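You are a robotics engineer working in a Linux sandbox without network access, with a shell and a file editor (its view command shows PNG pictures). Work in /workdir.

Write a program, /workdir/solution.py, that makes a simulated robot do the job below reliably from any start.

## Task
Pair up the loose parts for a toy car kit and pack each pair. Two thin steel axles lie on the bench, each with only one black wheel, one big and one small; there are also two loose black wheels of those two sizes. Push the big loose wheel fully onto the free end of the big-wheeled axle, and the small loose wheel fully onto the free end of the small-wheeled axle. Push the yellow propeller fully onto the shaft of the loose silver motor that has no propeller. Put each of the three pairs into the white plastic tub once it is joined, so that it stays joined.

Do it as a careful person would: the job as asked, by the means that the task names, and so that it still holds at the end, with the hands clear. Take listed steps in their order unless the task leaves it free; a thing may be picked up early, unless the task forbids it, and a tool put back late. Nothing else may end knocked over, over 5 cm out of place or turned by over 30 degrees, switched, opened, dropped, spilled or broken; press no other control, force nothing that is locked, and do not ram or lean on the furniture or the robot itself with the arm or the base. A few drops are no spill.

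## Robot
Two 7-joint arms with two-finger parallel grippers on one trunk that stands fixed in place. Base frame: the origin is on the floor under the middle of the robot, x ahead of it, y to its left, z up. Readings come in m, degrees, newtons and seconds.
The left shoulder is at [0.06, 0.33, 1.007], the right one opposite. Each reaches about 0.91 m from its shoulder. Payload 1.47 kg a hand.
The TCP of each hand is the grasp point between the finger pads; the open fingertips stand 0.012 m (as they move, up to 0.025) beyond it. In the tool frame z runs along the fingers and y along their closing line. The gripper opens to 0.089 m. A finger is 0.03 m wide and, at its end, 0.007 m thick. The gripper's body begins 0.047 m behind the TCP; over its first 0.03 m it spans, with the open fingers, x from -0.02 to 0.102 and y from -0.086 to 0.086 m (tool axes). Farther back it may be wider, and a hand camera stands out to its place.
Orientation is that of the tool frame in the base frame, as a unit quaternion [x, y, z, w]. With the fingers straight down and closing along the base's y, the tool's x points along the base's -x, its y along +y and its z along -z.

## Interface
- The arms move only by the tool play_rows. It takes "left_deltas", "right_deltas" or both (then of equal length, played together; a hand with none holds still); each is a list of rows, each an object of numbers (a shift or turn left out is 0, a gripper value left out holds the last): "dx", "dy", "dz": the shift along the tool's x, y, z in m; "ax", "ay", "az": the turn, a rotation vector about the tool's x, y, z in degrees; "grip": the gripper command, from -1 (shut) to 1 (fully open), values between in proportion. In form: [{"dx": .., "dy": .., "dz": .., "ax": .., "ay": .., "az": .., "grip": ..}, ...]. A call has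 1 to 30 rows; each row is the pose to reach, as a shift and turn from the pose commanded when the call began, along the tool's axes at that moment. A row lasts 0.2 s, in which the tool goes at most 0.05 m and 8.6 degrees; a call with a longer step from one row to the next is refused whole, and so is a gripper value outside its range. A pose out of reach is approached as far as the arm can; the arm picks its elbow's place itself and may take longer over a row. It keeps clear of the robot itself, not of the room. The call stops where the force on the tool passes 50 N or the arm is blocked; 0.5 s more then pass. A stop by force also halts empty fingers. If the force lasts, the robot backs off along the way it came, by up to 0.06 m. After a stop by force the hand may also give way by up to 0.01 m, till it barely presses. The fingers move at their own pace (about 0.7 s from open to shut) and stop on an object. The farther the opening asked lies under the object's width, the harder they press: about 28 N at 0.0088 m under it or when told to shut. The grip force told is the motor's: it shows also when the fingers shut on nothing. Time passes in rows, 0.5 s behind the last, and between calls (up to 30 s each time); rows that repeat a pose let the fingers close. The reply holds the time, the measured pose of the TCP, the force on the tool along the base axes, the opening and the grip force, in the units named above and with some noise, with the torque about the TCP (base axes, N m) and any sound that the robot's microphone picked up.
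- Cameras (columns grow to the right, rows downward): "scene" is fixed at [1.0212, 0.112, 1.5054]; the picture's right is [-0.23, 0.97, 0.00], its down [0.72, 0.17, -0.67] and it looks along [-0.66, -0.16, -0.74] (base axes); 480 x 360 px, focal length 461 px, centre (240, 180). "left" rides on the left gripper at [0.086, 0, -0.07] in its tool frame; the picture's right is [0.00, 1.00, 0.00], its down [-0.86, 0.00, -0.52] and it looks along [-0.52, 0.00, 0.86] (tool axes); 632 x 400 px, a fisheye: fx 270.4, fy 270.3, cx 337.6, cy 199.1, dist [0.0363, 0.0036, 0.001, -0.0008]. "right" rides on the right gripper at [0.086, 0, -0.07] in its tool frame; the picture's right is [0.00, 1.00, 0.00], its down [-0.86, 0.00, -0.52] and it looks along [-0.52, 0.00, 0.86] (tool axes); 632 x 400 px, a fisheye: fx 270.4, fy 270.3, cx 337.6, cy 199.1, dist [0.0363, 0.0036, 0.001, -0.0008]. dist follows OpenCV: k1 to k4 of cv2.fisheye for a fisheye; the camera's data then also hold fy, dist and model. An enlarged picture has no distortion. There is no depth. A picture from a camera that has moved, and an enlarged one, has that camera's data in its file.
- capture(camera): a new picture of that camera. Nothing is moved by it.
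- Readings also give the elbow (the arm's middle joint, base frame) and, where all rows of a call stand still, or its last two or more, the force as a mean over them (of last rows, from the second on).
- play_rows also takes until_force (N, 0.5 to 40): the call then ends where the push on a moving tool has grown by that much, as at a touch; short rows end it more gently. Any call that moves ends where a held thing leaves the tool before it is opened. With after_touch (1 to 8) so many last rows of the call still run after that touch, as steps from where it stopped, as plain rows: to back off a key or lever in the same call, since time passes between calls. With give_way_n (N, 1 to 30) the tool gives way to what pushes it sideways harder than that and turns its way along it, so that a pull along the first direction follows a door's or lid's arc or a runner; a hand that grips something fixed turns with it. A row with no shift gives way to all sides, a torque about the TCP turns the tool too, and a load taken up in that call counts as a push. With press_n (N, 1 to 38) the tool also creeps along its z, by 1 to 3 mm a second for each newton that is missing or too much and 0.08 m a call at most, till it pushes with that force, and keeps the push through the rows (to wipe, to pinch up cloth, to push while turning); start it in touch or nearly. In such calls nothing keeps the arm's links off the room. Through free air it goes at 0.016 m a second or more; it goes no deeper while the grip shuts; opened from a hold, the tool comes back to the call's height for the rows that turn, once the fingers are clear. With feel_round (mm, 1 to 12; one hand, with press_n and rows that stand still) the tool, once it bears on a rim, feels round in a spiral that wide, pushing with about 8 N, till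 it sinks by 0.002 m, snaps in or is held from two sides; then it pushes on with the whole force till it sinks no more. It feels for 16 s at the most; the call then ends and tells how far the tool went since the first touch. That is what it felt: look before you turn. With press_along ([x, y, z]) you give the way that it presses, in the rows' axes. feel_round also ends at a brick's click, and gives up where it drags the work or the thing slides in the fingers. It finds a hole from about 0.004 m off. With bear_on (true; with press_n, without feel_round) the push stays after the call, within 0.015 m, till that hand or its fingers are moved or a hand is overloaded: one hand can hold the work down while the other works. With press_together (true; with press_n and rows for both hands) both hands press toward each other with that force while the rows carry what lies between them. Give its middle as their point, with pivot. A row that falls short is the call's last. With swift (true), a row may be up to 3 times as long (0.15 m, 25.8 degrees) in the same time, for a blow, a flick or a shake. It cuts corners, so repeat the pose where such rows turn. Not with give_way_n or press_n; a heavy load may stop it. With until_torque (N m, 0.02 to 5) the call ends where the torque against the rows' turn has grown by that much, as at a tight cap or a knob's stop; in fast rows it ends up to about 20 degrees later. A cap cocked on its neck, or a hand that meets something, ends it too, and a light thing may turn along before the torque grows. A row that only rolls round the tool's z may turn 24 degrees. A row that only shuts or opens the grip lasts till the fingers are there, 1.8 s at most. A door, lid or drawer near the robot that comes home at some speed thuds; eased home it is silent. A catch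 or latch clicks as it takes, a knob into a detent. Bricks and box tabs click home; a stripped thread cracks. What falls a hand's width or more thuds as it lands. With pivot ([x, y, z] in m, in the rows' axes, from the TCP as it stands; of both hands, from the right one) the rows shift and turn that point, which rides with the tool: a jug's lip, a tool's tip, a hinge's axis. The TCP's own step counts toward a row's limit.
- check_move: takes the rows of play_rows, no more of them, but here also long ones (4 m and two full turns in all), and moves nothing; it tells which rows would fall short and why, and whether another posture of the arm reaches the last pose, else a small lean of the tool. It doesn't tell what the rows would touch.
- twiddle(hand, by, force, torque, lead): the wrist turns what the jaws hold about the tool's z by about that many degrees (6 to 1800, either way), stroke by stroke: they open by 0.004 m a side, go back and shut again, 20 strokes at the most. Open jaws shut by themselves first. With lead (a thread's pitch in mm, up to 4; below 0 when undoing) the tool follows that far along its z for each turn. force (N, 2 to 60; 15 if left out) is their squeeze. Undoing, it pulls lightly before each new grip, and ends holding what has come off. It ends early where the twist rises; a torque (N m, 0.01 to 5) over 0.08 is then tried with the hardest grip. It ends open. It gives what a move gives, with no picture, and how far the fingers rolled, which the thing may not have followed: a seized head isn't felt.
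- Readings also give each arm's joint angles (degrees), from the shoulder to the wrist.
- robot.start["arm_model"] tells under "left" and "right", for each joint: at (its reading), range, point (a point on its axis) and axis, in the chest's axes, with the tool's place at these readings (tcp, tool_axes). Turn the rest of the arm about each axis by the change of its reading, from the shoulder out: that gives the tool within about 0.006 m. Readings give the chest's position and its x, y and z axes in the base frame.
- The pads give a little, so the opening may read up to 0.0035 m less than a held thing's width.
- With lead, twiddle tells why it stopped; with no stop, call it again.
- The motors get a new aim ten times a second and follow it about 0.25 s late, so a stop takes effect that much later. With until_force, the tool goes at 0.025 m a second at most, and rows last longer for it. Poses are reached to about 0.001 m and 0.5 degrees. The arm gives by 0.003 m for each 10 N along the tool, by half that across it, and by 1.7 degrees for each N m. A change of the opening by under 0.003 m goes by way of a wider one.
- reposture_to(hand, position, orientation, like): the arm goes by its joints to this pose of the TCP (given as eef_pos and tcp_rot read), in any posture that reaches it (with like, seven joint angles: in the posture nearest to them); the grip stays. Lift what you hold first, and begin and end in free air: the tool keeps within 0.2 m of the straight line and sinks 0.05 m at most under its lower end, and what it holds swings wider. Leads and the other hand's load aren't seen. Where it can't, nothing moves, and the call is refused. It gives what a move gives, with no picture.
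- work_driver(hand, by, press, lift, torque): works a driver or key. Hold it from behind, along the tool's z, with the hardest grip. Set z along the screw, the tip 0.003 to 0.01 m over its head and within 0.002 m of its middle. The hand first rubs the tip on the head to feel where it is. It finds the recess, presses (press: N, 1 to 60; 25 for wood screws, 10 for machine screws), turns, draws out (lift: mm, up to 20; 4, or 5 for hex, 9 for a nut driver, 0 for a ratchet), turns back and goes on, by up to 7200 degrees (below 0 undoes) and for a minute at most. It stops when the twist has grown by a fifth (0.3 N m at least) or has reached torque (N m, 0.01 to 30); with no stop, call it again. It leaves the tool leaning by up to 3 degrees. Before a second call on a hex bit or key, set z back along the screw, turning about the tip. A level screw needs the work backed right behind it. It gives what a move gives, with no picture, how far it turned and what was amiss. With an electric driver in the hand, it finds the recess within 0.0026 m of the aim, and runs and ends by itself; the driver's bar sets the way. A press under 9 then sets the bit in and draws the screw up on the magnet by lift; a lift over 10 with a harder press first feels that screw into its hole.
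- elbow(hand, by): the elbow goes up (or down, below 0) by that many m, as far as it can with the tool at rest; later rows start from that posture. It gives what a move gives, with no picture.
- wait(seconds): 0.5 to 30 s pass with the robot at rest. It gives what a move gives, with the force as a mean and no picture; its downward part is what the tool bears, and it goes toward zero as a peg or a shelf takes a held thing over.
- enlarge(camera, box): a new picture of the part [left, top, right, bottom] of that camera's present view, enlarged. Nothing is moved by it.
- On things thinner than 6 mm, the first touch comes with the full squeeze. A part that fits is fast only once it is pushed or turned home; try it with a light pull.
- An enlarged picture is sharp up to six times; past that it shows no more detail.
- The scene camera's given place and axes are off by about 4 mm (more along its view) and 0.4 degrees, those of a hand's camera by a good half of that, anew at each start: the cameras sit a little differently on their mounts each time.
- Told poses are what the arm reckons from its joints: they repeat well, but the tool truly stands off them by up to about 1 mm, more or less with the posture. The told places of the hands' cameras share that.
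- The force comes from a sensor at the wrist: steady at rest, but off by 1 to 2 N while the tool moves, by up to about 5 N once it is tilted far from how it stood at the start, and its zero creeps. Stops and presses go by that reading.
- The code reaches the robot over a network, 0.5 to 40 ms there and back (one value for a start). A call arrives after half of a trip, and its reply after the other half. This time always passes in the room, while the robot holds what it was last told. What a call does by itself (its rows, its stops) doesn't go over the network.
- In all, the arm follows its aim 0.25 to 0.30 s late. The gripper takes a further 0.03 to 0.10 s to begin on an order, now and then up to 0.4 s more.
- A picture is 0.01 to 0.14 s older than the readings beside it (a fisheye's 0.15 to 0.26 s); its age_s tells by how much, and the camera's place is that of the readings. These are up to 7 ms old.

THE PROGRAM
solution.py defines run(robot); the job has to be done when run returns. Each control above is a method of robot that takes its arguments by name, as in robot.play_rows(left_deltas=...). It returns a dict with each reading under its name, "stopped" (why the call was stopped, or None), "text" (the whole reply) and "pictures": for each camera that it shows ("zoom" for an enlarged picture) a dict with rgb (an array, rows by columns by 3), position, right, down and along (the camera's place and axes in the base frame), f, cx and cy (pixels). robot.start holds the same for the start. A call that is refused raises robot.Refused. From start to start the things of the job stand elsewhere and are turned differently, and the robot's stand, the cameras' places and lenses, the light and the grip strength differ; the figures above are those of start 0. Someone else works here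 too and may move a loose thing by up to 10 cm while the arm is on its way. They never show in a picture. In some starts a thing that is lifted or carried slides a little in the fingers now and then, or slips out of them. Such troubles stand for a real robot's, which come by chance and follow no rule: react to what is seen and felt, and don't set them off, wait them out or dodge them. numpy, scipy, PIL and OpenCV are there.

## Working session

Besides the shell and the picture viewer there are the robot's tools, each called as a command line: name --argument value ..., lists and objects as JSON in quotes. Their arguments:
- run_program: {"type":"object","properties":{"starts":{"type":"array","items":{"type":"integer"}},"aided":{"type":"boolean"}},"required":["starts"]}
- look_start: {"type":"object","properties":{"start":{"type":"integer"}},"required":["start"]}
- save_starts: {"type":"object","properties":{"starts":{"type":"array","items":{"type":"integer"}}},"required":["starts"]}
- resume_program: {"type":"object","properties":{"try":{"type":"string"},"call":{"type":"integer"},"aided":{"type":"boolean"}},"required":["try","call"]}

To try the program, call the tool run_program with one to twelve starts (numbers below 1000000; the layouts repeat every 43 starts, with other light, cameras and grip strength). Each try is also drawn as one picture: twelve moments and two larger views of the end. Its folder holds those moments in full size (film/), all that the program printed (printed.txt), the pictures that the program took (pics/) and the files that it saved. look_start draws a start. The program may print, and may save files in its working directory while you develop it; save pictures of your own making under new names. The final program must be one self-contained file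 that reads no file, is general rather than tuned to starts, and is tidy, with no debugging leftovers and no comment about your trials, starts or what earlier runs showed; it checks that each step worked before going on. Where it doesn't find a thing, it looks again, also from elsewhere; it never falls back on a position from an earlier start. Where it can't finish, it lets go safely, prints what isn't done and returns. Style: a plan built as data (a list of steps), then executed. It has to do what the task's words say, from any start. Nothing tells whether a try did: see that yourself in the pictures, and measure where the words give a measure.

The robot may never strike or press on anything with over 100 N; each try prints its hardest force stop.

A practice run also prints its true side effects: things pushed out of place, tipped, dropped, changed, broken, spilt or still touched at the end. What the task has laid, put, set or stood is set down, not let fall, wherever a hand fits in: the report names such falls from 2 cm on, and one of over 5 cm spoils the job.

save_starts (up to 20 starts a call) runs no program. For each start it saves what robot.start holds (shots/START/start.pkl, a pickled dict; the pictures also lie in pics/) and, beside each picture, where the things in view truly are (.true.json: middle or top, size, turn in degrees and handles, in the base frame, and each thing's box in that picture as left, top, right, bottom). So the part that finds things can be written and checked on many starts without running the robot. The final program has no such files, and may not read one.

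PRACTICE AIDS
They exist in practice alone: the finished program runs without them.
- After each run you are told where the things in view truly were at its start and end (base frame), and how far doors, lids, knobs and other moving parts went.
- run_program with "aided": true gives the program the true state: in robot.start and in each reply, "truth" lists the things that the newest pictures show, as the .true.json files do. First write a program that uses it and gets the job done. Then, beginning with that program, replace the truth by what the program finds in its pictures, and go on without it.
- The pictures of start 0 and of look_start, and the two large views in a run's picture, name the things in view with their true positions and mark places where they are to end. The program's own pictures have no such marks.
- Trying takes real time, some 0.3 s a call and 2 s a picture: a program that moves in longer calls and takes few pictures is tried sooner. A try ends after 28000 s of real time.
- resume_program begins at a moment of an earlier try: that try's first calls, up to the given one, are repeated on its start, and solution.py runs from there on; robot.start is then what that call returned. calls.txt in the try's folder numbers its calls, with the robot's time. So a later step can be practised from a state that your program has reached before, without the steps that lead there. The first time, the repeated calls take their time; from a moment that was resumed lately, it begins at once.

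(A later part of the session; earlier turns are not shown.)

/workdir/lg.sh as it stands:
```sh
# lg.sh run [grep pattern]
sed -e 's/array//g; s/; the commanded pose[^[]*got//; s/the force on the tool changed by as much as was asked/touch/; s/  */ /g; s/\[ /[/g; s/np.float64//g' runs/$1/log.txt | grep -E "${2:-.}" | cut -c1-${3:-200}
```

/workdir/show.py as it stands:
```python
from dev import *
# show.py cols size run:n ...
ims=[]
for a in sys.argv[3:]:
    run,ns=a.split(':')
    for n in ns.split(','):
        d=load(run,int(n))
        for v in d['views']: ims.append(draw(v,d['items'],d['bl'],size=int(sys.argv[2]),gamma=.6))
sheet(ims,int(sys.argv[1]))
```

View /workdir/runs/015_start6/film.png

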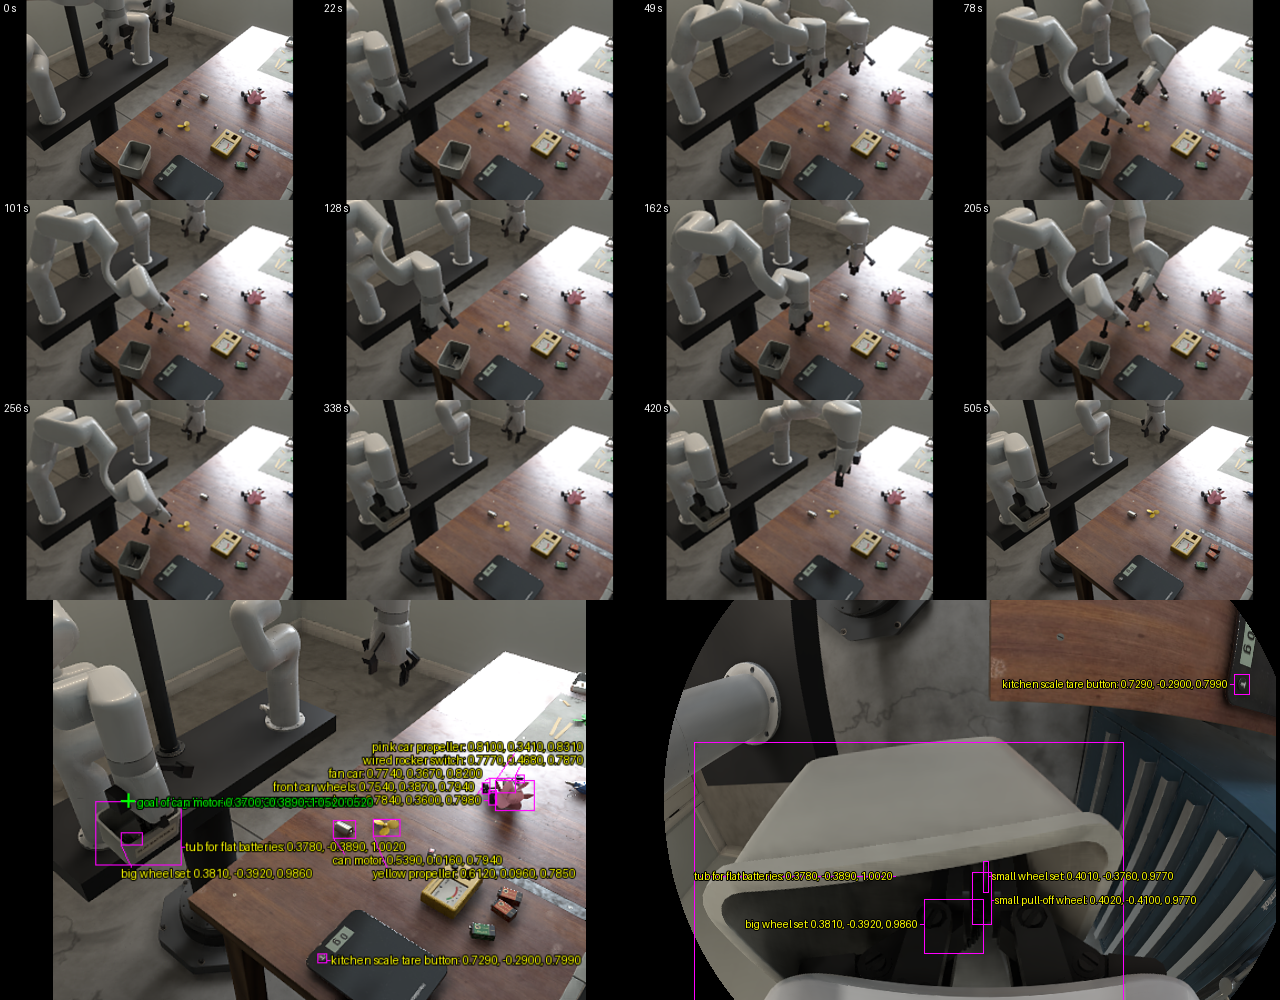

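```bash
cd /workdir && for s in 2 6 7; do echo == $s; sh lg.sh 015_start$s 'measure|press' 230; done; python show.py 4 400 015_start6:23,24 015_start2:26 015_start7:44
```

```text
== 2
[75] measure d013 hole [-5.43 -0.09 23.34] | [0.76 0.82] n1 [-5.12 1.49 21.63] [-0.08 0. 1. ] | [0.88 0.89] n1 [1.04 0.66 10.87] [-1. -0.01 0. ]
[77] measure d014 hole [-0.07 -0.76 26.9 ] | [0.77 0.83] n1 [-5.12 1.42 21.66] [-0.04 0. 1. ] | [0.87 0.91] n1 [1.19 0.52 11.07] [-1. -0.01 0. ]
[79] measure d015 hole [0.2 -0.03 25.62] | [0.81 0.84] n1 [-4.98 1.45 22.03] [-0.04 0.01 1. ] | [0.89 0.91] n1 [1.17 0.62 10.92] [-1. -0.01 0. ]
[111] press True [(-0.3, -7.3), (2.2, -7.2), (3.1, -7.4)] ['snap']
[200] measure d022 hole [-3.88 2.28 24.48] | [0.77 0.82] n1 [-5.44 1.17 20.96] [-0.1 0.01 0.99] | [0.86 0.86] n1 [-0.05 0.5 12.96] [-1. -0. 0.]
[202] measure d023 hole [0.45 -0.29 25.96] | [0.76 0.81] n1 [-4.51 1.33 21.44] [-0.03 0.01 1. ] | [0.83 0.87] n1 [0.47 0.33 12.81] [-1. -0. 0.]
[204] measure d024 hole [-1.14 0.42 25.34] | [0.84 0.82] n1 [-5.47 1.41 21.72] [-0.09 0. 1. ] | [0.86 0.9 ] n1 [0.08 0.47 12.46] [-1. -0. 0.]
[205] measure d025 hole [1.5 -0.11 27.89] | [0.69 0.81] n1 [-4.8 1.4 22.02] [-0.03 0.01 1. ] | [0.86 0.87] n1 [1.5 0.27 12.76] [-1. 0. 0.]
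[207] measure d026 hole [-0.58 -0.11 25.77] | [0.84 0.83] n1 [-5.25 1.45 21.81] [-0.11 0. 0.99] | [0.86 0.88] n1 [1.03 0.35 12.57] [-1. 0. 0.]
[237] press False [(-1.3, -7.0), (0.4, -1.8)] []
[247] press False [(-1.5, -6.9), (0.0, -1.7)] []
[254] measure d027 hole [0.41 -0.14 25.15] | [0.71 0.79] n1 [-4.63 1.68 21.89] [-0.04 0.01 1. ] | [0.88 0.87] n1 [0.5 0.44 12.67] [-1. 0. -0.]
[256] measure d028 hole [-1.08 -0.05 26.86] | [0.86 0.8 ] n1 [-5.18 1.19 21.64] [-0.12 0.01 0.99] | [0.88 0.89] n1 [0.46 0.38 12.69] [-1. 0. -0.]
[257] measure d029 hole [0.46 0.16 25.24] | [0.73 0.81] n1 [-4.73 1.44 21.88] [-0.04 0.01 1. ] | [0.88 0.87] n1 [0.45 0.26 12.71] [-1. 0. -0.]
[259] measure d030 hole [-0.85 -0.14 26.85] | [0.85 0.81] n1 [-5.43 1.44 21.33] [-0.1 0.01 0.99] | [0.87 0.87] n1 [0.2 0.35 12.7 ] [-1. 0. -0.]
[261] measure d031 hole [1.29 0.43 25.54] | [0.74 0.81] n1 [-4.4 1.76 21.31] [-0.03 0.01 1. ] | [0.87 0.86] n1 [0.51 0.37 12.58] [-1. 0. -0.]
[274] press True [(-0.8, -6.1), (2.5, -6.0), (4.0, -6.1)] ['snap']
[391] measure d040 hole [-3.53 0.35 25.8 ] | [0.65 0.78] n5 [-13.36 -0.71 15.38] [0. 0. 1.] | [0.93 0.86] n1 [0.86 0.46 12.42] [-1. -0. 0.03]
[393] measure d041 hole [-0.44 -0.15 25.83] | [0.66 0.78] n1 [-13.61 -0.42 14.82] [0. 0. 1.] | [0.93 0.86] n1 [0.67 0.45 12.27] [-1. -0. 0.03]
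[406] press True [(-0.6, -6.5), (4.1, -6.6)] ['snap']
== 6
[78] measure d014 hole [-2.24 -0.68 26.67] | [0.78 0.86] n1 [-1.91 -0.11 16.85] [-0.01 0.01 1. ] | [0.9 0.93] n1 [0.04 -0.15 13.79] [-1. -0. -0.01]
[79] measure d015 hole [0.29 0.04 26.41] | [0.81 0.87] n1 [-1.84 -0.53 16.57] [-0.02 0.02 1. ] | [0.9 0.93] n1 [-0.29 -0.16 13.89] [-1. -0. -0.01]
[89] press True [(-0.2, -5.1), (3.0, -5.2)] ['snap']
[181] measure d022 hole [-2.83 1.14 22.91] | [0.81 0.84] n1 [-2.63 -0.45 18.7 ] [-0.08 0. 1. ] | [0.9 0.9] n1 [-2.68 -0.28 15.56] [-1. -0. 0.]
[183] measure d023 hole [1.43 0.07 26.53] | [0.74 0.82] n1 [-1.8 -0.16 18.38] [-0.03 0. 1. ] | [0.91 0.89] n1 [-2.42 -0.36 15.27] [-1. 0. 0.]
[184] measure d024 hole [-1.22 -0.31 25.86] | [0.84 0.82] n1 [-2.46 -0.4 18.64] [-0.08 -0. 1. ] | [0.9 0.87] n1 [-2.03 -0.2 15.61] [-1. -0. 0.]
[195] press False [(-0.1, -6.3), (0.0, -1.3)] []
[205] press False [(-1.3, -5.1), (-0.0, 0.2)] []
[215] press False [(-1.3, -5.0), (-0.1, -0.1)] []
[225] press False [(-0.9, -5.0), (-0.1, -0.8)] []
[234] press False [(-1.4, -5.3), (-0.1, -0.1)] []
[245] press True [(-1.3, -9.9), (3.3, -10.1)] ['snap']
[364] call play_rows stopped in row 10 (left hand): the held thing left the tool; the commanded pose is now the measured one None
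[364] TROUBLE stopped in row 10 (left hand): the held thing left the tool; the commanded pose is now the measured one ['run', 'carry_out', 'pick_up', 'carry', 'follow']
== 7
[76] measure d012 hole [1.87 0.11 26.59] | [0.83 0.82] n1 [2.5 1.34 19.17] [0.01 0.02 1. ] | [0.84 0.88] n1 [1.72 -0.54 11.96] [-1. 0. 0.]
[77] measure d013 hole [0.46 0.15 25.85] | [0.86 0.81] n1 [2.48 1.44 19.3 ] [0.01 0.03 1. ] | [0.84 0.9 ] n1 [1.73 -0.68 11.81] [-1. 0. 0.]
[89] press True [(-0.7, -4.0), (3.2, -3.7)] ['snap']
[316] measure d043 hole [-1.59 0.34 26.52] | [0.58 0.8 ] n5 [-10.44 -0.35 15.21] [0. 0.01 1. ] | [0.91 0.82] n1 [1.99 -0.21 11.79] [-1. 0. 0.04]
[318] measure d044 hole [0.36 -0.39 25.68] | [0.59 0.78] n5 [-10.5 -0.12 15.27] [0. 0.01 1. ] | [0.91 0.82] n1 [1.81 -0.21 11.81] [-1. 0. 0.04]
[350] press True [(-1.2, -7.4), (2.9, -6.9), (3.7, -7.0)] ['snap']
```

View /workdir/tmp/m.png

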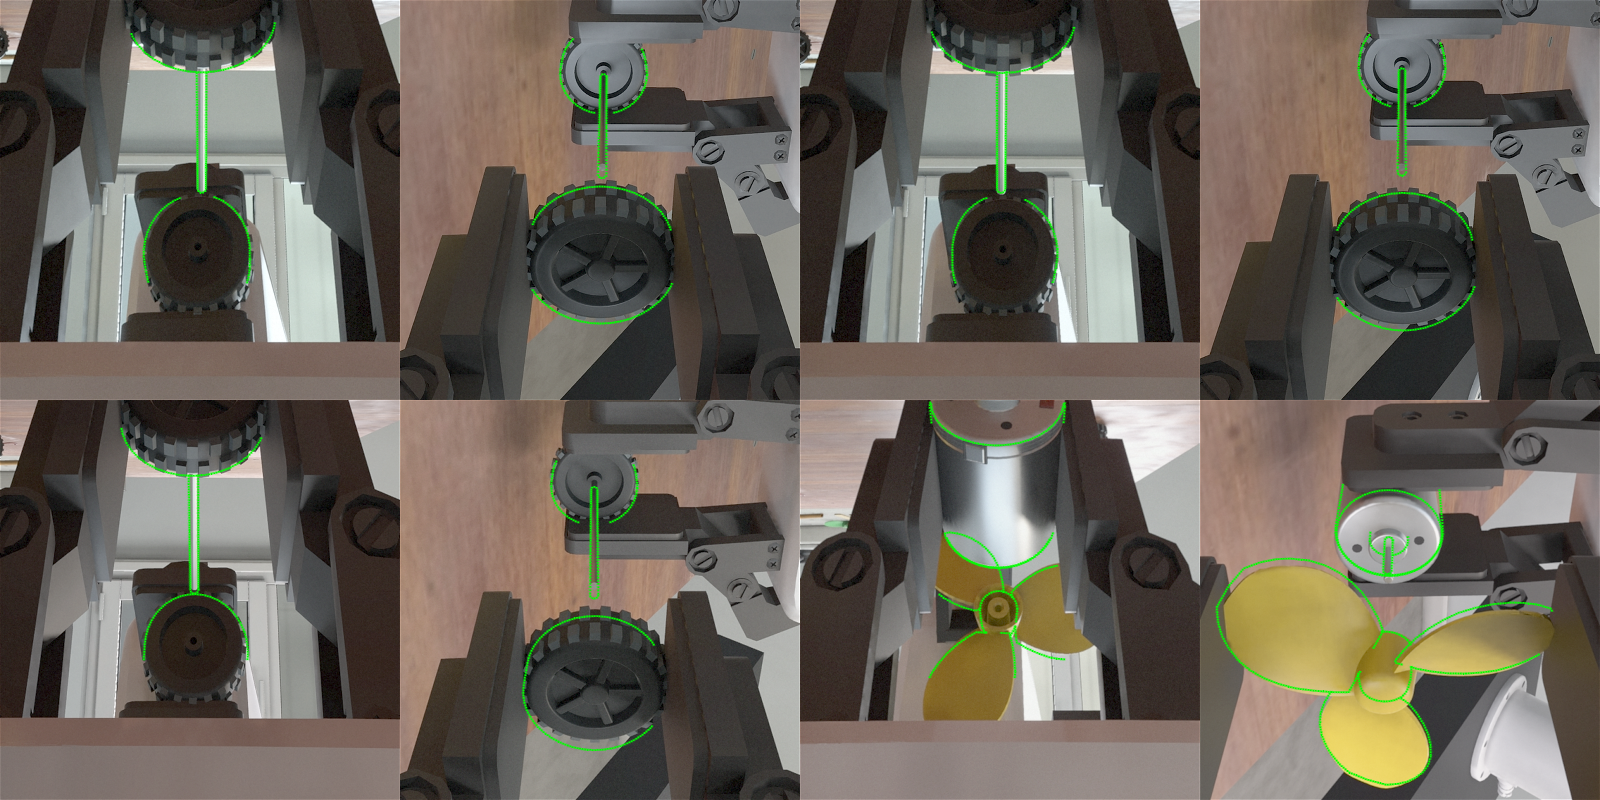

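```bash
cd /workdir && wc -l src/*.py && cat src/a_geometry.py src/b_models.py
```

```text
   88 src/a_geometry.py
  161 src/b_models.py
  165 src/c1_fit.py
  132 src/c2_find.py
  151 src/d_motion.py
   45 src/e_eyes.py
  100 src/f_bench.py
  196 src/g_hands.py
   75 src/h2_pack.py
  153 src/h_join.py
  120 src/i_job.py
   58 src/z_debug.py
 1444 total
import functools
import itertools
from dataclasses import dataclass

import cv2
import numpy as np
from scipy.spatial import ConvexHull
from scipy.spatial.transform import Rotation

# ------------------------------------------------------------------ geometry
# Lengths are in millimetres and angles in degrees; a pose is a 4 x 4 matrix.

X, Y, Z = np.eye(3)
HANDS = ("left", "right")
OTHER = {"left": "right", "right": "left"}
SIDE = {"left": 1, "right": -1}


def unit(v):
    v = np.asarray(v, float)
    return v / np.maximum(np.linalg.norm(v, axis=-1, keepdims=True), 1e-12)


def shift(v):
    pose = np.eye(4)
    pose[:3, 3] = v
    return pose


def turn(rotation_vector):
    pose = np.eye(4)
    pose[:3, :3] = cv2.Rodrigues(np.radians(np.asarray(rotation_vector, float)))[0]
    return pose


def turned(pose, rotation_vector, about=None):
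    """The pose turned about a point (its own origin if none), in outer axes."""
    about = pose[:3, 3] if about is None else about
    return shift(about) @ turn(rotation_vector) @ shift(-about) @ pose


def frame(origin, z_axis, x_hint):
    pose = shift(origin)
    z_axis = unit(z_axis)
    y_axis = unit(np.cross(z_axis, x_hint))
    pose[:3, :3] = np.c_[np.cross(y_axis, z_axis), y_axis, z_axis]
    return pose


def inverse(pose):
    return np.linalg.inv(pose)


def apply(pose, points):
    return np.asarray(points, float) @ pose[:3, :3].T + pose[:3, 3]


def rotation_of(pose):
    return Rotation.from_matrix(pose[:3, :3]).as_rotvec(degrees=True)


def angle_between(a, b):
    return float(np.degrees(np.arccos(np.clip(unit(a) @ unit(b), -1, 1))))


def roll_of(pose):
    """The part of the pose's turn that is about its z."""
    return np.degrees(np.arctan2(pose[1, 0] - pose[0, 1], pose[0, 0] + pose[1, 1]))


def near(a, b, length, angle):
    step = inverse(a) @ b
    return np.linalg.norm(step[:3, 3]) < length and np.linalg.norm(rotation_of(step)) < angle


def level(yaw):
    return np.array([np.cos(np.radians(yaw)), np.sin(np.radians(yaw)), 0.0])


def at_height(pose, height):
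    return shift((height - pose[2, 3]) * Z) @ pose


def finger_reach(opening):
    """How far the fingertips stand beyond the TCP; they swing on links."""
    return np.sqrt(55.0 ** 2 - (opening / 2 - 9.0) ** 2) - 29.5


# -------------------------------------------------------------------- shapes
# A part's z runs along its axis, toward the end that mates.


class Solid:
    """A convex body; `weight` is how much its outline counts in a fit."""

    def __init__(self, points, weight=1.0):
        hull = ConvexHull(points)
        self.points = np.asarray(points, float)[hull.vertices]
        self.planes = np.unique(hull.equations.round(4), axis=0)
        self.weight = weight

    def placed(self, pose):
        return Solid(apply(pose, self.points), self.weight)

    def hides(self, eye, points, margin):
        """Which of the points lie behind or within this body, seen from the eye."""
        at_eye = self.planes[:, :3] @ eye + self.planes[:, 3] - margin
        rate = (points - eye) @ self.planes[:, :3].T + 1e-9
        crossing = -at_eye / rate
        enter = np.where(rate < 0, crossing, 0).max(axis=1)
        leave = np.where(rate > 0, crossing, 1).min(axis=1)
        return enter < np.minimum(leave, 1)


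def circle(radius, z, count=40):
    a = np.linspace(0, 2 * np.pi, count, endpoint=False)
    return np.c_[radius * np.cos(a), radius * np.sin(a), np.full(count, float(z))]


def lathe(*profile, weight=1.0):
    return Solid(np.vstack([circle(radius, z) for radius, z in profile]), weight)


def rounded_rectangle(half_x, half_y, radius, z):
    points = apply(turn(4.5 * Z), circle(radius, z))
    return points + np.sign(points) * [half_x - radius, half_y - radius, 0]


@dataclass(frozen=True, eq=False)
class Shape:
    name: str
    kind: str
    colour: str
    solids: tuple
    creases: tuple = ()   # closed edges that show besides the outline
    rests: tuple = ()     # ways to lie: z's angle from up, roll about z, yaw after which it repeats
    radius: float = 0.0   # of the round body
    mouth: float = 0.0    # z of the shaft's tip or of the hole's entrance

    @property
    def points(self):
        return np.vstack([solid.points for solid in self.solids])

    @property
    def middle(self):
        return (self.points[:, 2].min() + self.points[:, 2].max()) / 2 * Z

    def set_on(self, pose, height):
        """The pose raised or lowered till the shape rests at that height."""
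        return shift((height - apply(pose, self.points)[:, 2].min()) * Z) @ pose


HOLE_DEPTH = 5.5
AXLE_TIP = 64.0


def tyre(radius):
    side = ((radius - 2.8, 5.0), (radius - 0.9, 4.5), (radius, 3.4))
    return lathe(*side, *((r, -z) for r, z in side))


def wheel(size, radius):
    rests = ((180, 0, 1), (90, 0, 180))
    return Shape(f"{size} loose wheel", "wheel", "black", (tyre(radius),), (), rests, radius, 5.0)


def axle(size, radius):
    rod = lathe((1, 5), (1, AXLE_TIP), weight=2.0)
    tip_down = 90 + np.degrees(np.arctan2(radius - 1, AXLE_TIP - 4))
    rests = ((90, 0, 360), (tip_down, 0, 360))
    return Shape(f"{size}-wheeled axle", "axle", "black", (tyre(radius), rod), (), rests, radius, AXLE_TIP)


def motor():
    can = lathe((12.9, -19), (13.7, -18.2), (13.7, 18.2), (12.9, 19))
    bearings = lathe((4.8, -21.2), (4.8, 21.2))
    rod = lathe((1, 21.2), (1, 33.2), weight=3.0)
    creases = (circle(13.4, 18.9), circle(13.4, -18.9))
    return Shape("motor", "motor", "silver", (can, bearings, rod), creases, ((90, 0, 360),), 13.7, 33.2)


def propeller():
    radius, half_width, rise = np.array([
        (4.5, 5.2, 3.7), (7, 7.1, 3.7), (10, 8.9, 3.7), (13, 10.3, 3.8), (16, 11.2, 3.8),
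        (19, 11.7, 3.7), (22, 11.6, 3.6), (25, 11.0, 3.3), (28, 9.7, 2.8), (30, 8.4, 2.4),
        (32, 6.6, 1.8), (33.8, 4.2, 1.1), (34.2, 0, 0)]).T
    blade = Solid(np.vstack([np.c_[radius, side * half_width, side * rise + face]
                             for side in (1, -1) for face in (-0.4, 0.2)]))
    hub = lathe((5.3, 5), (5.0, -1.5), (4.5, -3.6), (2.5, -4.8), weight=0.5)
    blades = [blade.placed(turn(120 * k * Z)) for k in range(3)]
    return Shape("propeller", "propeller", "yellow", (*blades, hub), (), ((180, 0, 120),), 34.2, 5.0)


@dataclass(frozen=True, eq=False)
class Pair:
    shaft: Shape
    hub: Shape            # the part with the hole
    seat: np.ndarray      # its pose in the shaft part's frame when it is home
    whole: Shape


def pair(name, shaft, hub, kind, rests):
    seat = shift((shaft.mouth + hub.mouth - HOLE_DEPTH) * Z) @ turn(180 * X)
    solids = shaft.solids + tuple(solid.placed(seat) for solid in hub.solids)
    return Pair(shaft, hub, seat, Shape(name, kind, shaft.colour, solids, shaft.creases, rests, shaft.radius))


def fingers(opening):
    """The two fingers and, without an outline, their links and the palm, in the tool's frame."""
    tip = finger_reach(opening)
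    solids = [Solid(list(itertools.product((-29, 29), (-50, 50), (-47, -65))), 0)]
    for side in (1, -1):
        for inner, outer, half_width, start, end, weight in (
                (0, 2.5, 14.5, 2, 42, 1), (2.5, 7.4, 14.7, -0.4, 42, 1),
                (7, 11.5, 7.6, 10.5, 42, 1), (0, 25, 15, 37, 60, 0)):
            face = rounded_rectangle(half_width, (end - start) / 2, 4, 0)
            z = face[:, 1] + tip - (start + end) / 2
            solids.append(Solid(np.vstack([np.c_[face[:, 0], np.full(len(z), side * (opening / 2 + y)), z]
                                           for y in (inner, outer)]), weight))
    return Shape("fingers", "fingers", "black", tuple(solids))


@functools.lru_cache(maxsize=None)
def hand_points(opening):
    """Points spread over the hand and its camera, in the tool's frame."""
    tip, half = finger_reach(opening), opening / 2
    tiers = ((-15, 15, half, half + 7.5, tip), (-8, 8, half, half + 12, tip - 10),
             (-15, 15, half, half + 19, tip - 44), (-15, 15, half, half + 30, tip - 55),
             (-14, 2, half, 51 + 0.3 * opening, -35), (-14, 2, half, 52 + 0.45 * opening, -41),
             (-28, 28, 0, 50, -47), (35, 103, 0, 13, -56), (-70, 112, 0, 18, -80),
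             (-36, 36, 0, 50, -110), (-42, 42, 0, 50, -160), (-50, 50, 0, 50, -220))
    return np.array([(x, side * y, z) for back, front, inner, outer, z in tiers for side in (1, -1)
                     for x in np.linspace(back, front, int((front - back) / 8) + 2)
                     for y in np.linspace(inner, outer, int((outer - inner) / 8) + 2)])


TUB_HEIGHT = 70.0
TUB_RIM = (rounded_rectangle(63, 48, 16, TUB_HEIGHT), rounded_rectangle(58, 43, 11, TUB_HEIGHT)[::-1])
TUB_FLOOR = rounded_rectangle(55, 40, 11, 2.5)
TUB = Shape("tub", "tub", "white",
            (Solid(np.vstack([TUB_RIM[0], rounded_rectangle(60, 45, 13, 0)]), 0.0),), TUB_RIM)
PAIRS = (
    pair("big wheel pair", axle("big", 18.0), wheel("big", 18.0), "wheels", ((90, 0, 180),)),
    pair("small wheel pair", axle("small", 14.1), wheel("small", 14.1), "wheels", ((90, 0, 180),)),
    pair("motor with propeller", motor(), propeller(), "motor", ((79, 180, 360),)),
)
PARTS = tuple(shape for p in PAIRS for shape in (p.shaft, p.hub, p.whole))
```

```bash
cd /workdir && cat src/c1_fit.py src/c2_find.py
```

```text
# ------------------------------------------------- fitting shapes to pictures


def blur(image, sigma):
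    return cv2.GaussianBlur(image, (0, 0), sigma)


def sample(image, pixels):
    return cv2.remap(image, (pixels - 0.5).astype(np.float32), None, cv2.INTER_LINEAR,
                     borderMode=cv2.BORDER_REPLICATE)


class View:
    """A picture with its camera."""

    def __init__(self, rgb, pose, focal, centre, fisheye=None):
        self.rgb, self.pose, self.fisheye = rgb, pose, fisheye
        self.focal, self.centre = np.array(focal, float), np.array(centre, float)
        self.size = np.array(rgb.shape[1::-1])
        self.eye = pose[:3, 3]
        self.tones = blur(np.log(rgb.astype(np.float32) + 20), 0.9)

    @classmethod
    def of(cls, picture, correction):
        pose = frame(1000 * np.array(picture["position"]), picture["along"], picture["right"])
        return cls(picture["rgb"], correction @ pose, (picture["f"], picture.get("fy", picture["f"])),
                   (picture["cx"], picture["cy"]),
                   picture["dist"] if picture.get("model") == "fisheye" else None)

    def project(self, points):
        p = (np.asarray(points, float) - self.eye) @ self.pose[:3, :3]
        if self.fisheye is None:
            return self.centre + self.focal * p[..., :2] / np.maximum(p[..., 2:], 1)
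        angle = np.arctan2(np.linalg.norm(p[..., :2], axis=-1), p[..., 2])
        bent = angle * np.polyval([*self.fisheye[::-1], 1], angle ** 2)
        return self.centre + self.focal * unit(p[..., :2]) * bent[..., None]

    def shows(self, points):
        pixels = self.project(points)
        ahead = unit(points - self.eye) @ self.pose[:3, 2] > 0.5
        return ahead & ((pixels > 4) & (pixels < self.size - 4)).all(axis=-1)

    def scale(self, point):
        """Pixels to the millimetre at that place."""
        return self.focal[0] / np.linalg.norm(point - self.eye)


def outline(shape, pose, view, blockers=()):
    """Points on the shape's visible edges, with their normals in the picture and weights."""
    loops = [(crease, 1.0) for crease in shape.creases]
    for solid in shape.solids:
        if solid.weight:
            pixels = view.project(apply(pose, solid.points)).astype(np.float32)
            loops.append((solid.points[cv2.convexHull(pixels, returnPoints=False).ravel()], solid.weight))
    rows = []
    for loop, weight in loops:
        loop = np.vstack([loop, loop[:1]])
        sides = np.diff(view.project(apply(pose, loop)), axis=0)
        run = np.r_[0, np.cumsum(np.linalg.norm(sides, axis=1))]
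        at = np.arange(0.5, run[-1], max(4.0, run[-1] / 400))
        along = unit(sides)[np.searchsorted(run, at) - 1]
        points = np.stack([np.interp(at, run, column) for column in loop.T], axis=1)
        rows.append(np.c_[points, along[:, 1], -along[:, 0], np.full(len(at), weight)])
    rows = np.vstack(rows)
    points = apply(pose, rows[:, :3])
    seen = view.shows(points)
    for body, place, margin in [(shape, pose, -0.15), *((b, p, 1.0) for b, p in blockers)]:
        eye, local = apply(inverse(place), view.eye), apply(inverse(place), points)
        for solid in body.solids:
            seen[seen] = ~solid.hides(eye, local[seen], margin)
    return points[seen], rows[seen, 3:5], rows[seen, 5]


def edge_strength(shape, view, pixels, normals, reach):
    """How edge-like the picture is, 0 to 1, at each pixel step along each normal."""
    steps = np.arange(-reach - 1, reach + 2)[None, :, None]
    tangents = normals[:, None, ::-1] * [1, -1]
    tones = np.mean([sample(view.tones, pixels[:, None] + steps * normals[:, None] + aside * tangents)
                     for aside in (-3, -1, 1, 3)], axis=0)
    change = tones[:, 2:] - tones[:, :-2]
    if shape.colour == "yellow":
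        contrast = np.maximum(change[..., 2] - change[..., 1], 0)
    elif shape.colour == "white":
        contrast = 2 * np.maximum(change.mean(axis=2), 0)
    else:
        grey = change.mean(axis=2)
        contrast = np.hypot(grey, 2 * (change[..., 0] - grey))
    return contrast / (contrast + 0.1)


def nearest_edges(strength, reach):
    """For each profile: the offset of the best edge near its middle, and its strength."""
    steps = np.arange(-reach + 1, reach)
    before, here, after = strength[:, :-2], strength[:, 1:-1], strength[:, 2:]
    peaks = np.where((here >= before) & (here > after), here, 0)
    best = np.arange(len(here)), np.argmax(peaks * np.exp(-(steps / reach) ** 2), axis=1)
    between = (after - before)[best] / np.maximum(2 * (2 * here - before - after)[best], 1e-6)
    return steps[best[1]] + np.clip(between, -0.5, 0.5), peaks[best]


def best_shift(shape, pose, view, span, blockers=()):
    """The shift across the view, of up to `span`, that lays the outline on most edges."""
    points, normals, weights = outline(shape, pose, view, blockers)
    if len(points) < 10:
        return np.zeros(3)
    scale = view.scale(pose[:3, 3])
    reach = int(span * scale) + 1
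    strength = edge_strength(shape, view, view.project(points), normals, reach) ** 2
    strength = cv2.dilate(strength, np.ones((1, 3)))
    grid = np.array([g for g in itertools.product(np.arange(-reach, reach + 1, 1.5), repeat=2)
                     if np.hypot(*g) <= reach])
    columns = np.rint(grid @ normals.T).astype(int) + reach
    score = strength[np.arange(len(points)), columns] @ weights
    return view.pose[:3, :2] @ grid[np.argmax(score)] / scale


def fit(shape, pose, views, expected, axes, spread, blockers=(), slack=None, starts=None,
        reaches=(2.5, 2.5, 1.6, 1.2, 0.8, 0.6, 0.6)):
    """Refine a pose on the pictures' edges; returns it and, per view, how well it lies on them.

    `spread` tells how far the pose may stray from `expected`, along and about `axes`.
    `slack` gives each view a 3 x 3 matrix: the ways in which its camera may be misplaced.
    """
    count = len(views)
    slack = slack or [0.3 * np.eye(3)] * count
    offsets = np.zeros((count, 3)) if starts is None else np.array(starts, float)
    stiffness = np.kron(np.eye(2), axes[:3, :3].T) / np.array(spread, float)[:, None]
    support = np.zeros(count)
    for reach_mm in reaches:
        origin = pose[:3, 3]
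        prior = np.zeros((6 + 3 * count,) * 2)
        prior[:6, :6] = stiffness
        rows, misses, trust = [np.zeros((0, len(prior)))], [[]], [[]]
        for k, view in enumerate(views):
            own = slice(6 + 3 * k, 9 + 3 * k)
            prior[own, own] = np.linalg.inv(slack[k])
            moved = shift(offsets[k])
            points, normals, weights = outline(shape, moved @ pose, view, blockers)
            support[k] = 0
            if len(points) < 10:
                continue
            pixels, scale = view.project(points), view.scale(origin)
            reach = max(3, int(reach_mm * scale + 1))
            miss, strength = nearest_edges(edge_strength(shape, view, pixels, normals, reach), reach)
            slope = np.stack([((view.project(points + 0.01 * e) - pixels) * normals).sum(axis=1)
                              for e in (X, Y, Z)], axis=1) / (0.01 * scale)
            row = np.zeros((len(points), len(prior)))
            row[:, :3] = row[:, own] = slope
            row[:, 3:6] = np.radians(np.cross(points - offsets[k] - origin, slope))
            clear = np.clip((strength - 0.2) / 0.3, 0, 1)
            rows.append(row)
            misses.append(miss / scale)
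            trust.append(weights * clear)
            support[k] = np.average(clear * np.exp(-(miss / max(2.0, 0.6 * scale)) ** 2), weights=weights)
        rows, misses, trust = np.vstack(rows), np.concatenate(misses), np.concatenate(trust)
        strayed = np.r_[origin - expected[:3, 3], rotation_of(pose @ inverse(expected)), offsets.ravel()]
        step = np.zeros(len(prior))
        for tolerance in reach_mm * np.array([1.0, 0.5, 0.3, 0.3]):
            weighted = rows.T * (10 * trust / (1 + ((misses - rows @ step) / tolerance) ** 2))
            step = np.linalg.solve(weighted @ rows + prior.T @ prior, weighted @ misses - prior.T @ prior @ strayed)
        pose = shift(step[:3]) @ turned(pose, step[3:6])
        offsets += step[6:].reshape(-1, 3)
    return pose, support


# ------------------------------------------------ finding things on the bench

CELL = 1.5
GRID = np.stack(np.meshgrid(np.arange(250, 1000, CELL), np.arange(-650, 650, CELL), 0.0, indexing="ij"), -1)[:, :, 0]


def bench_height(first, second):
    """The height at which two views of the bench's grain agree best."""
    ground = GRID[::3, ::3]

    def agreement(height):
        seen = first.shows(ground + height * Z) & second.shows(ground + height * Z)
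        a, b = (sample(view.tones[..., 1], view.project(ground + height * Z)) for view in (first, second))
        a, b = (np.tanh(20 * (tone - blur(tone, 3)))[seen] for tone in (a, b))
        return a @ b / np.sqrt((a @ a) * (b @ b) + 1e4)

    coarse = max(np.arange(600, first.eye[2] - 200, 5), key=agreement)
    return float(max(coarse + np.arange(-4, 5), key=agreement))


def paint(outlines, corner, size):
    """A map of `size` cells from `corner` on, with the convex outlines filled in."""
    fine = np.zeros(3 * np.array(size), np.uint8)
    for points in outlines:
        corners = 16 * (3 * (points - corner)[:, 1::-1] / CELL + 1)
        cv2.fillConvexPoly(fine, cv2.convexHull(corners.astype(np.int32)), 255, shift=4)
    return cv2.resize(fine, (size[1], size[0]), interpolation=cv2.INTER_AREA).astype(np.float32) / 255


def disc(diameter):
    cells = int(diameter / CELL) | 1
    return cv2.getStructuringElement(cv2.MORPH_ELLIPSE, (cells, cells))


class TopView:
    """A picture laid flat on the bench, where things stand out by their hue from the wood."""

    def __init__(self, view, height, blockers):
        self.view, self.height, self.blockers = view, height, blockers
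        self.tones, self.seen = self.layer(height)
        hue = -np.diff(self.tones, axis=2)
        shown = hue[self.seen]
        wood = np.median(shown[shown[:, 0] >= np.percentile(shown[:, 0], 65)], axis=0)
        bare = (self.seen & (np.linalg.norm(hue - wood, axis=2) < 0.18)).astype(np.float32)
        nearby = blur(self.tones * bare[..., None], 12) / np.maximum(blur(bare, 12), 1e-3)[..., None]
        self.tones -= nearby
        self.unlike = np.linalg.norm(np.diff(self.tones, axis=2), axis=2)
        self.unlike[blur(bare, 12) < 0.05] = 0.3
        self.unlike[~self.seen] = 0
        self.covered = cv2.morphologyEx((self.unlike > 0.13).astype(np.uint8), cv2.MORPH_OPEN, disc(8))

    def layer(self, height):
        """The tones on a level plane, and where it is seen well."""
        points = GRID + height * Z
        seen = self.view.shows(points) & (unit(self.view.eye - points)[..., 2] > 0.65)
        for body, pose in self.blockers:
            seen &= ~self.hidden_by(body, pose, height)
        return sample(self.view.tones, self.view.project(points)), seen

    def shadows(self, shape, pose, height):
        rays = [apply(pose, solid.points) - self.view.eye for solid in shape.solids]
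        return [self.view.eye + ray * (height - self.view.eye[2]) / np.minimum(ray[:, 2:], -1) for ray in rays]

    def hidden_by(self, shape, pose, height):
        shadow = paint(self.shadows(shape, pose, height), GRID[0, 0], GRID.shape[:2])
        return cv2.dilate(shadow, disc(14)) > 0

    def rim(self):
        """Where a bright ring of the tub's size shows best: how clearly, and the tub's pose there."""
        tones, seen = self.layer(self.height + TUB_HEIGHT)
        ridges = np.clip(tones[..., 2] - blur(tones[..., 2], 4), -0.1, 0.15) * seen
        matches = []
        for yaw in range(0, 180, 4):
            outer, inner = (paint([apply(turn(yaw * Z), rim)], -55 * CELL * (X + Y), (111, 111)) for rim in TUB_RIM)
            ring = blur(outer - inner, 1)
            _, score, _, (column, row) = cv2.minMaxLoc(cv2.filter2D(ridges, -1, ring / ring.sum()))
            matches.append((score, shift(GRID[row, column] + self.height * Z) @ turn(yaw * Z)))
        return max(matches, key=lambda match: match[0])

    def blobs(self):
        """Patches of about a part's size that are wholly in view, as (middle, cells)."""
        count, labels, stats, centres = cv2.connectedComponentsWithStats(self.covered)
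        cut_off = np.unique(labels[cv2.erode(self.seen.astype(np.uint8), disc(6)) == 0])
        return [(GRID[0, 0] + [*CELL * centres[k, ::-1], self.height], labels == k) for k in range(1, count)
                if k not in cut_off and 150 < stats[k, cv2.CC_STAT_AREA] * CELL ** 2 < 6000]

    def match(self, shape, spot, cover):
        """The shape's best way to lie near the spot: the area it explains, how cleanly, and its pose."""
        best, play = (0, 0, None), 16
        ray = spot - self.view.eye
        for tilt, roll, period in shape.rests:
            for yaw in np.arange(0, period, 3):
                pose = shape.set_on(turn(yaw * Z) @ turn(tilt * Y) @ turn(roll * Z), self.height)
                pose[:3, 3] = self.view.eye + ray * (pose[2, 3] - self.view.eye[2]) / ray[2]
                outlines = self.shadows(shape, pose, self.height)
                cells = ((np.vstack(outlines) - GRID[0, 0])[:, :2] / CELL).astype(int)
                low, high = cells.min(axis=0) - 5, cells.max(axis=0) + 7
                if (low < play).any() or (high + play > cover.shape).any():
                    continue
                model = blur(paint(outlines, GRID[tuple(low)], high - low), 0.7)
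                window = cover[low[0] - play:high[0] + play, low[1] - play:high[1] + play]
                _, overlap, _, (column, row) = cv2.minMaxLoc(cv2.matchTemplate(window, model, cv2.TM_CCORR))
                area = (model ** 2).sum()
                explained = 2.5 * overlap - area
                if explained > best[0]:
                    misfit = window[row:row + model.shape[0], column:column + model.shape[1]] - model
                    misfit = (misfit[cv2.dilate(model, disc(14)) > 0.2] ** 2).sum()
                    moved = shift(CELL * np.array([row - play, column - play, 0]))
                    best = (explained, 1 - misfit / area, moved @ pose)
        return best

    def recognise(self, point, shapes):
        """Which of the shapes lies near that point, with its pose; empty if none does."""
        blobs = [blob for blob in self.blobs() if np.linalg.norm(blob[0] - point) < 45]
        if not blobs:
            return {}
        spot, cells = min(blobs, key=lambda blob: np.linalg.norm(blob[0] - point))
        _, green, blue = self.tones[cells].T
        share = {"yellow": np.mean(green - blue > 0.35), "black": np.mean(green < -0.1),
                 "silver": np.mean((green - blue < 0.1) & (blue > 0))}
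        cover = np.clip(1.15 * self.unlike / np.percentile(self.unlike[cells], 25) - 0.15, 0, 1)
        cover = blur(cover.astype(np.float32), 0.7)
        matches = [(*self.match(shape, spot, cover), shape) for shape in shapes if share[shape.colour] > 0.15]
        _, clean, guess, shape = max(matches, key=lambda match: match[0], default=(0, 0, None, None))
        self.debug = matches, share, None
        if clean < 0.7:
            return {}
        pose, support = fit(shape, guess, [self.view], guess, np.eye(4), (3, 3, 1, 2, 2, 4), self.blockers)
        self.debug = matches, share, support
        return {shape: pose} if support[0] > 0.45 else {}
```

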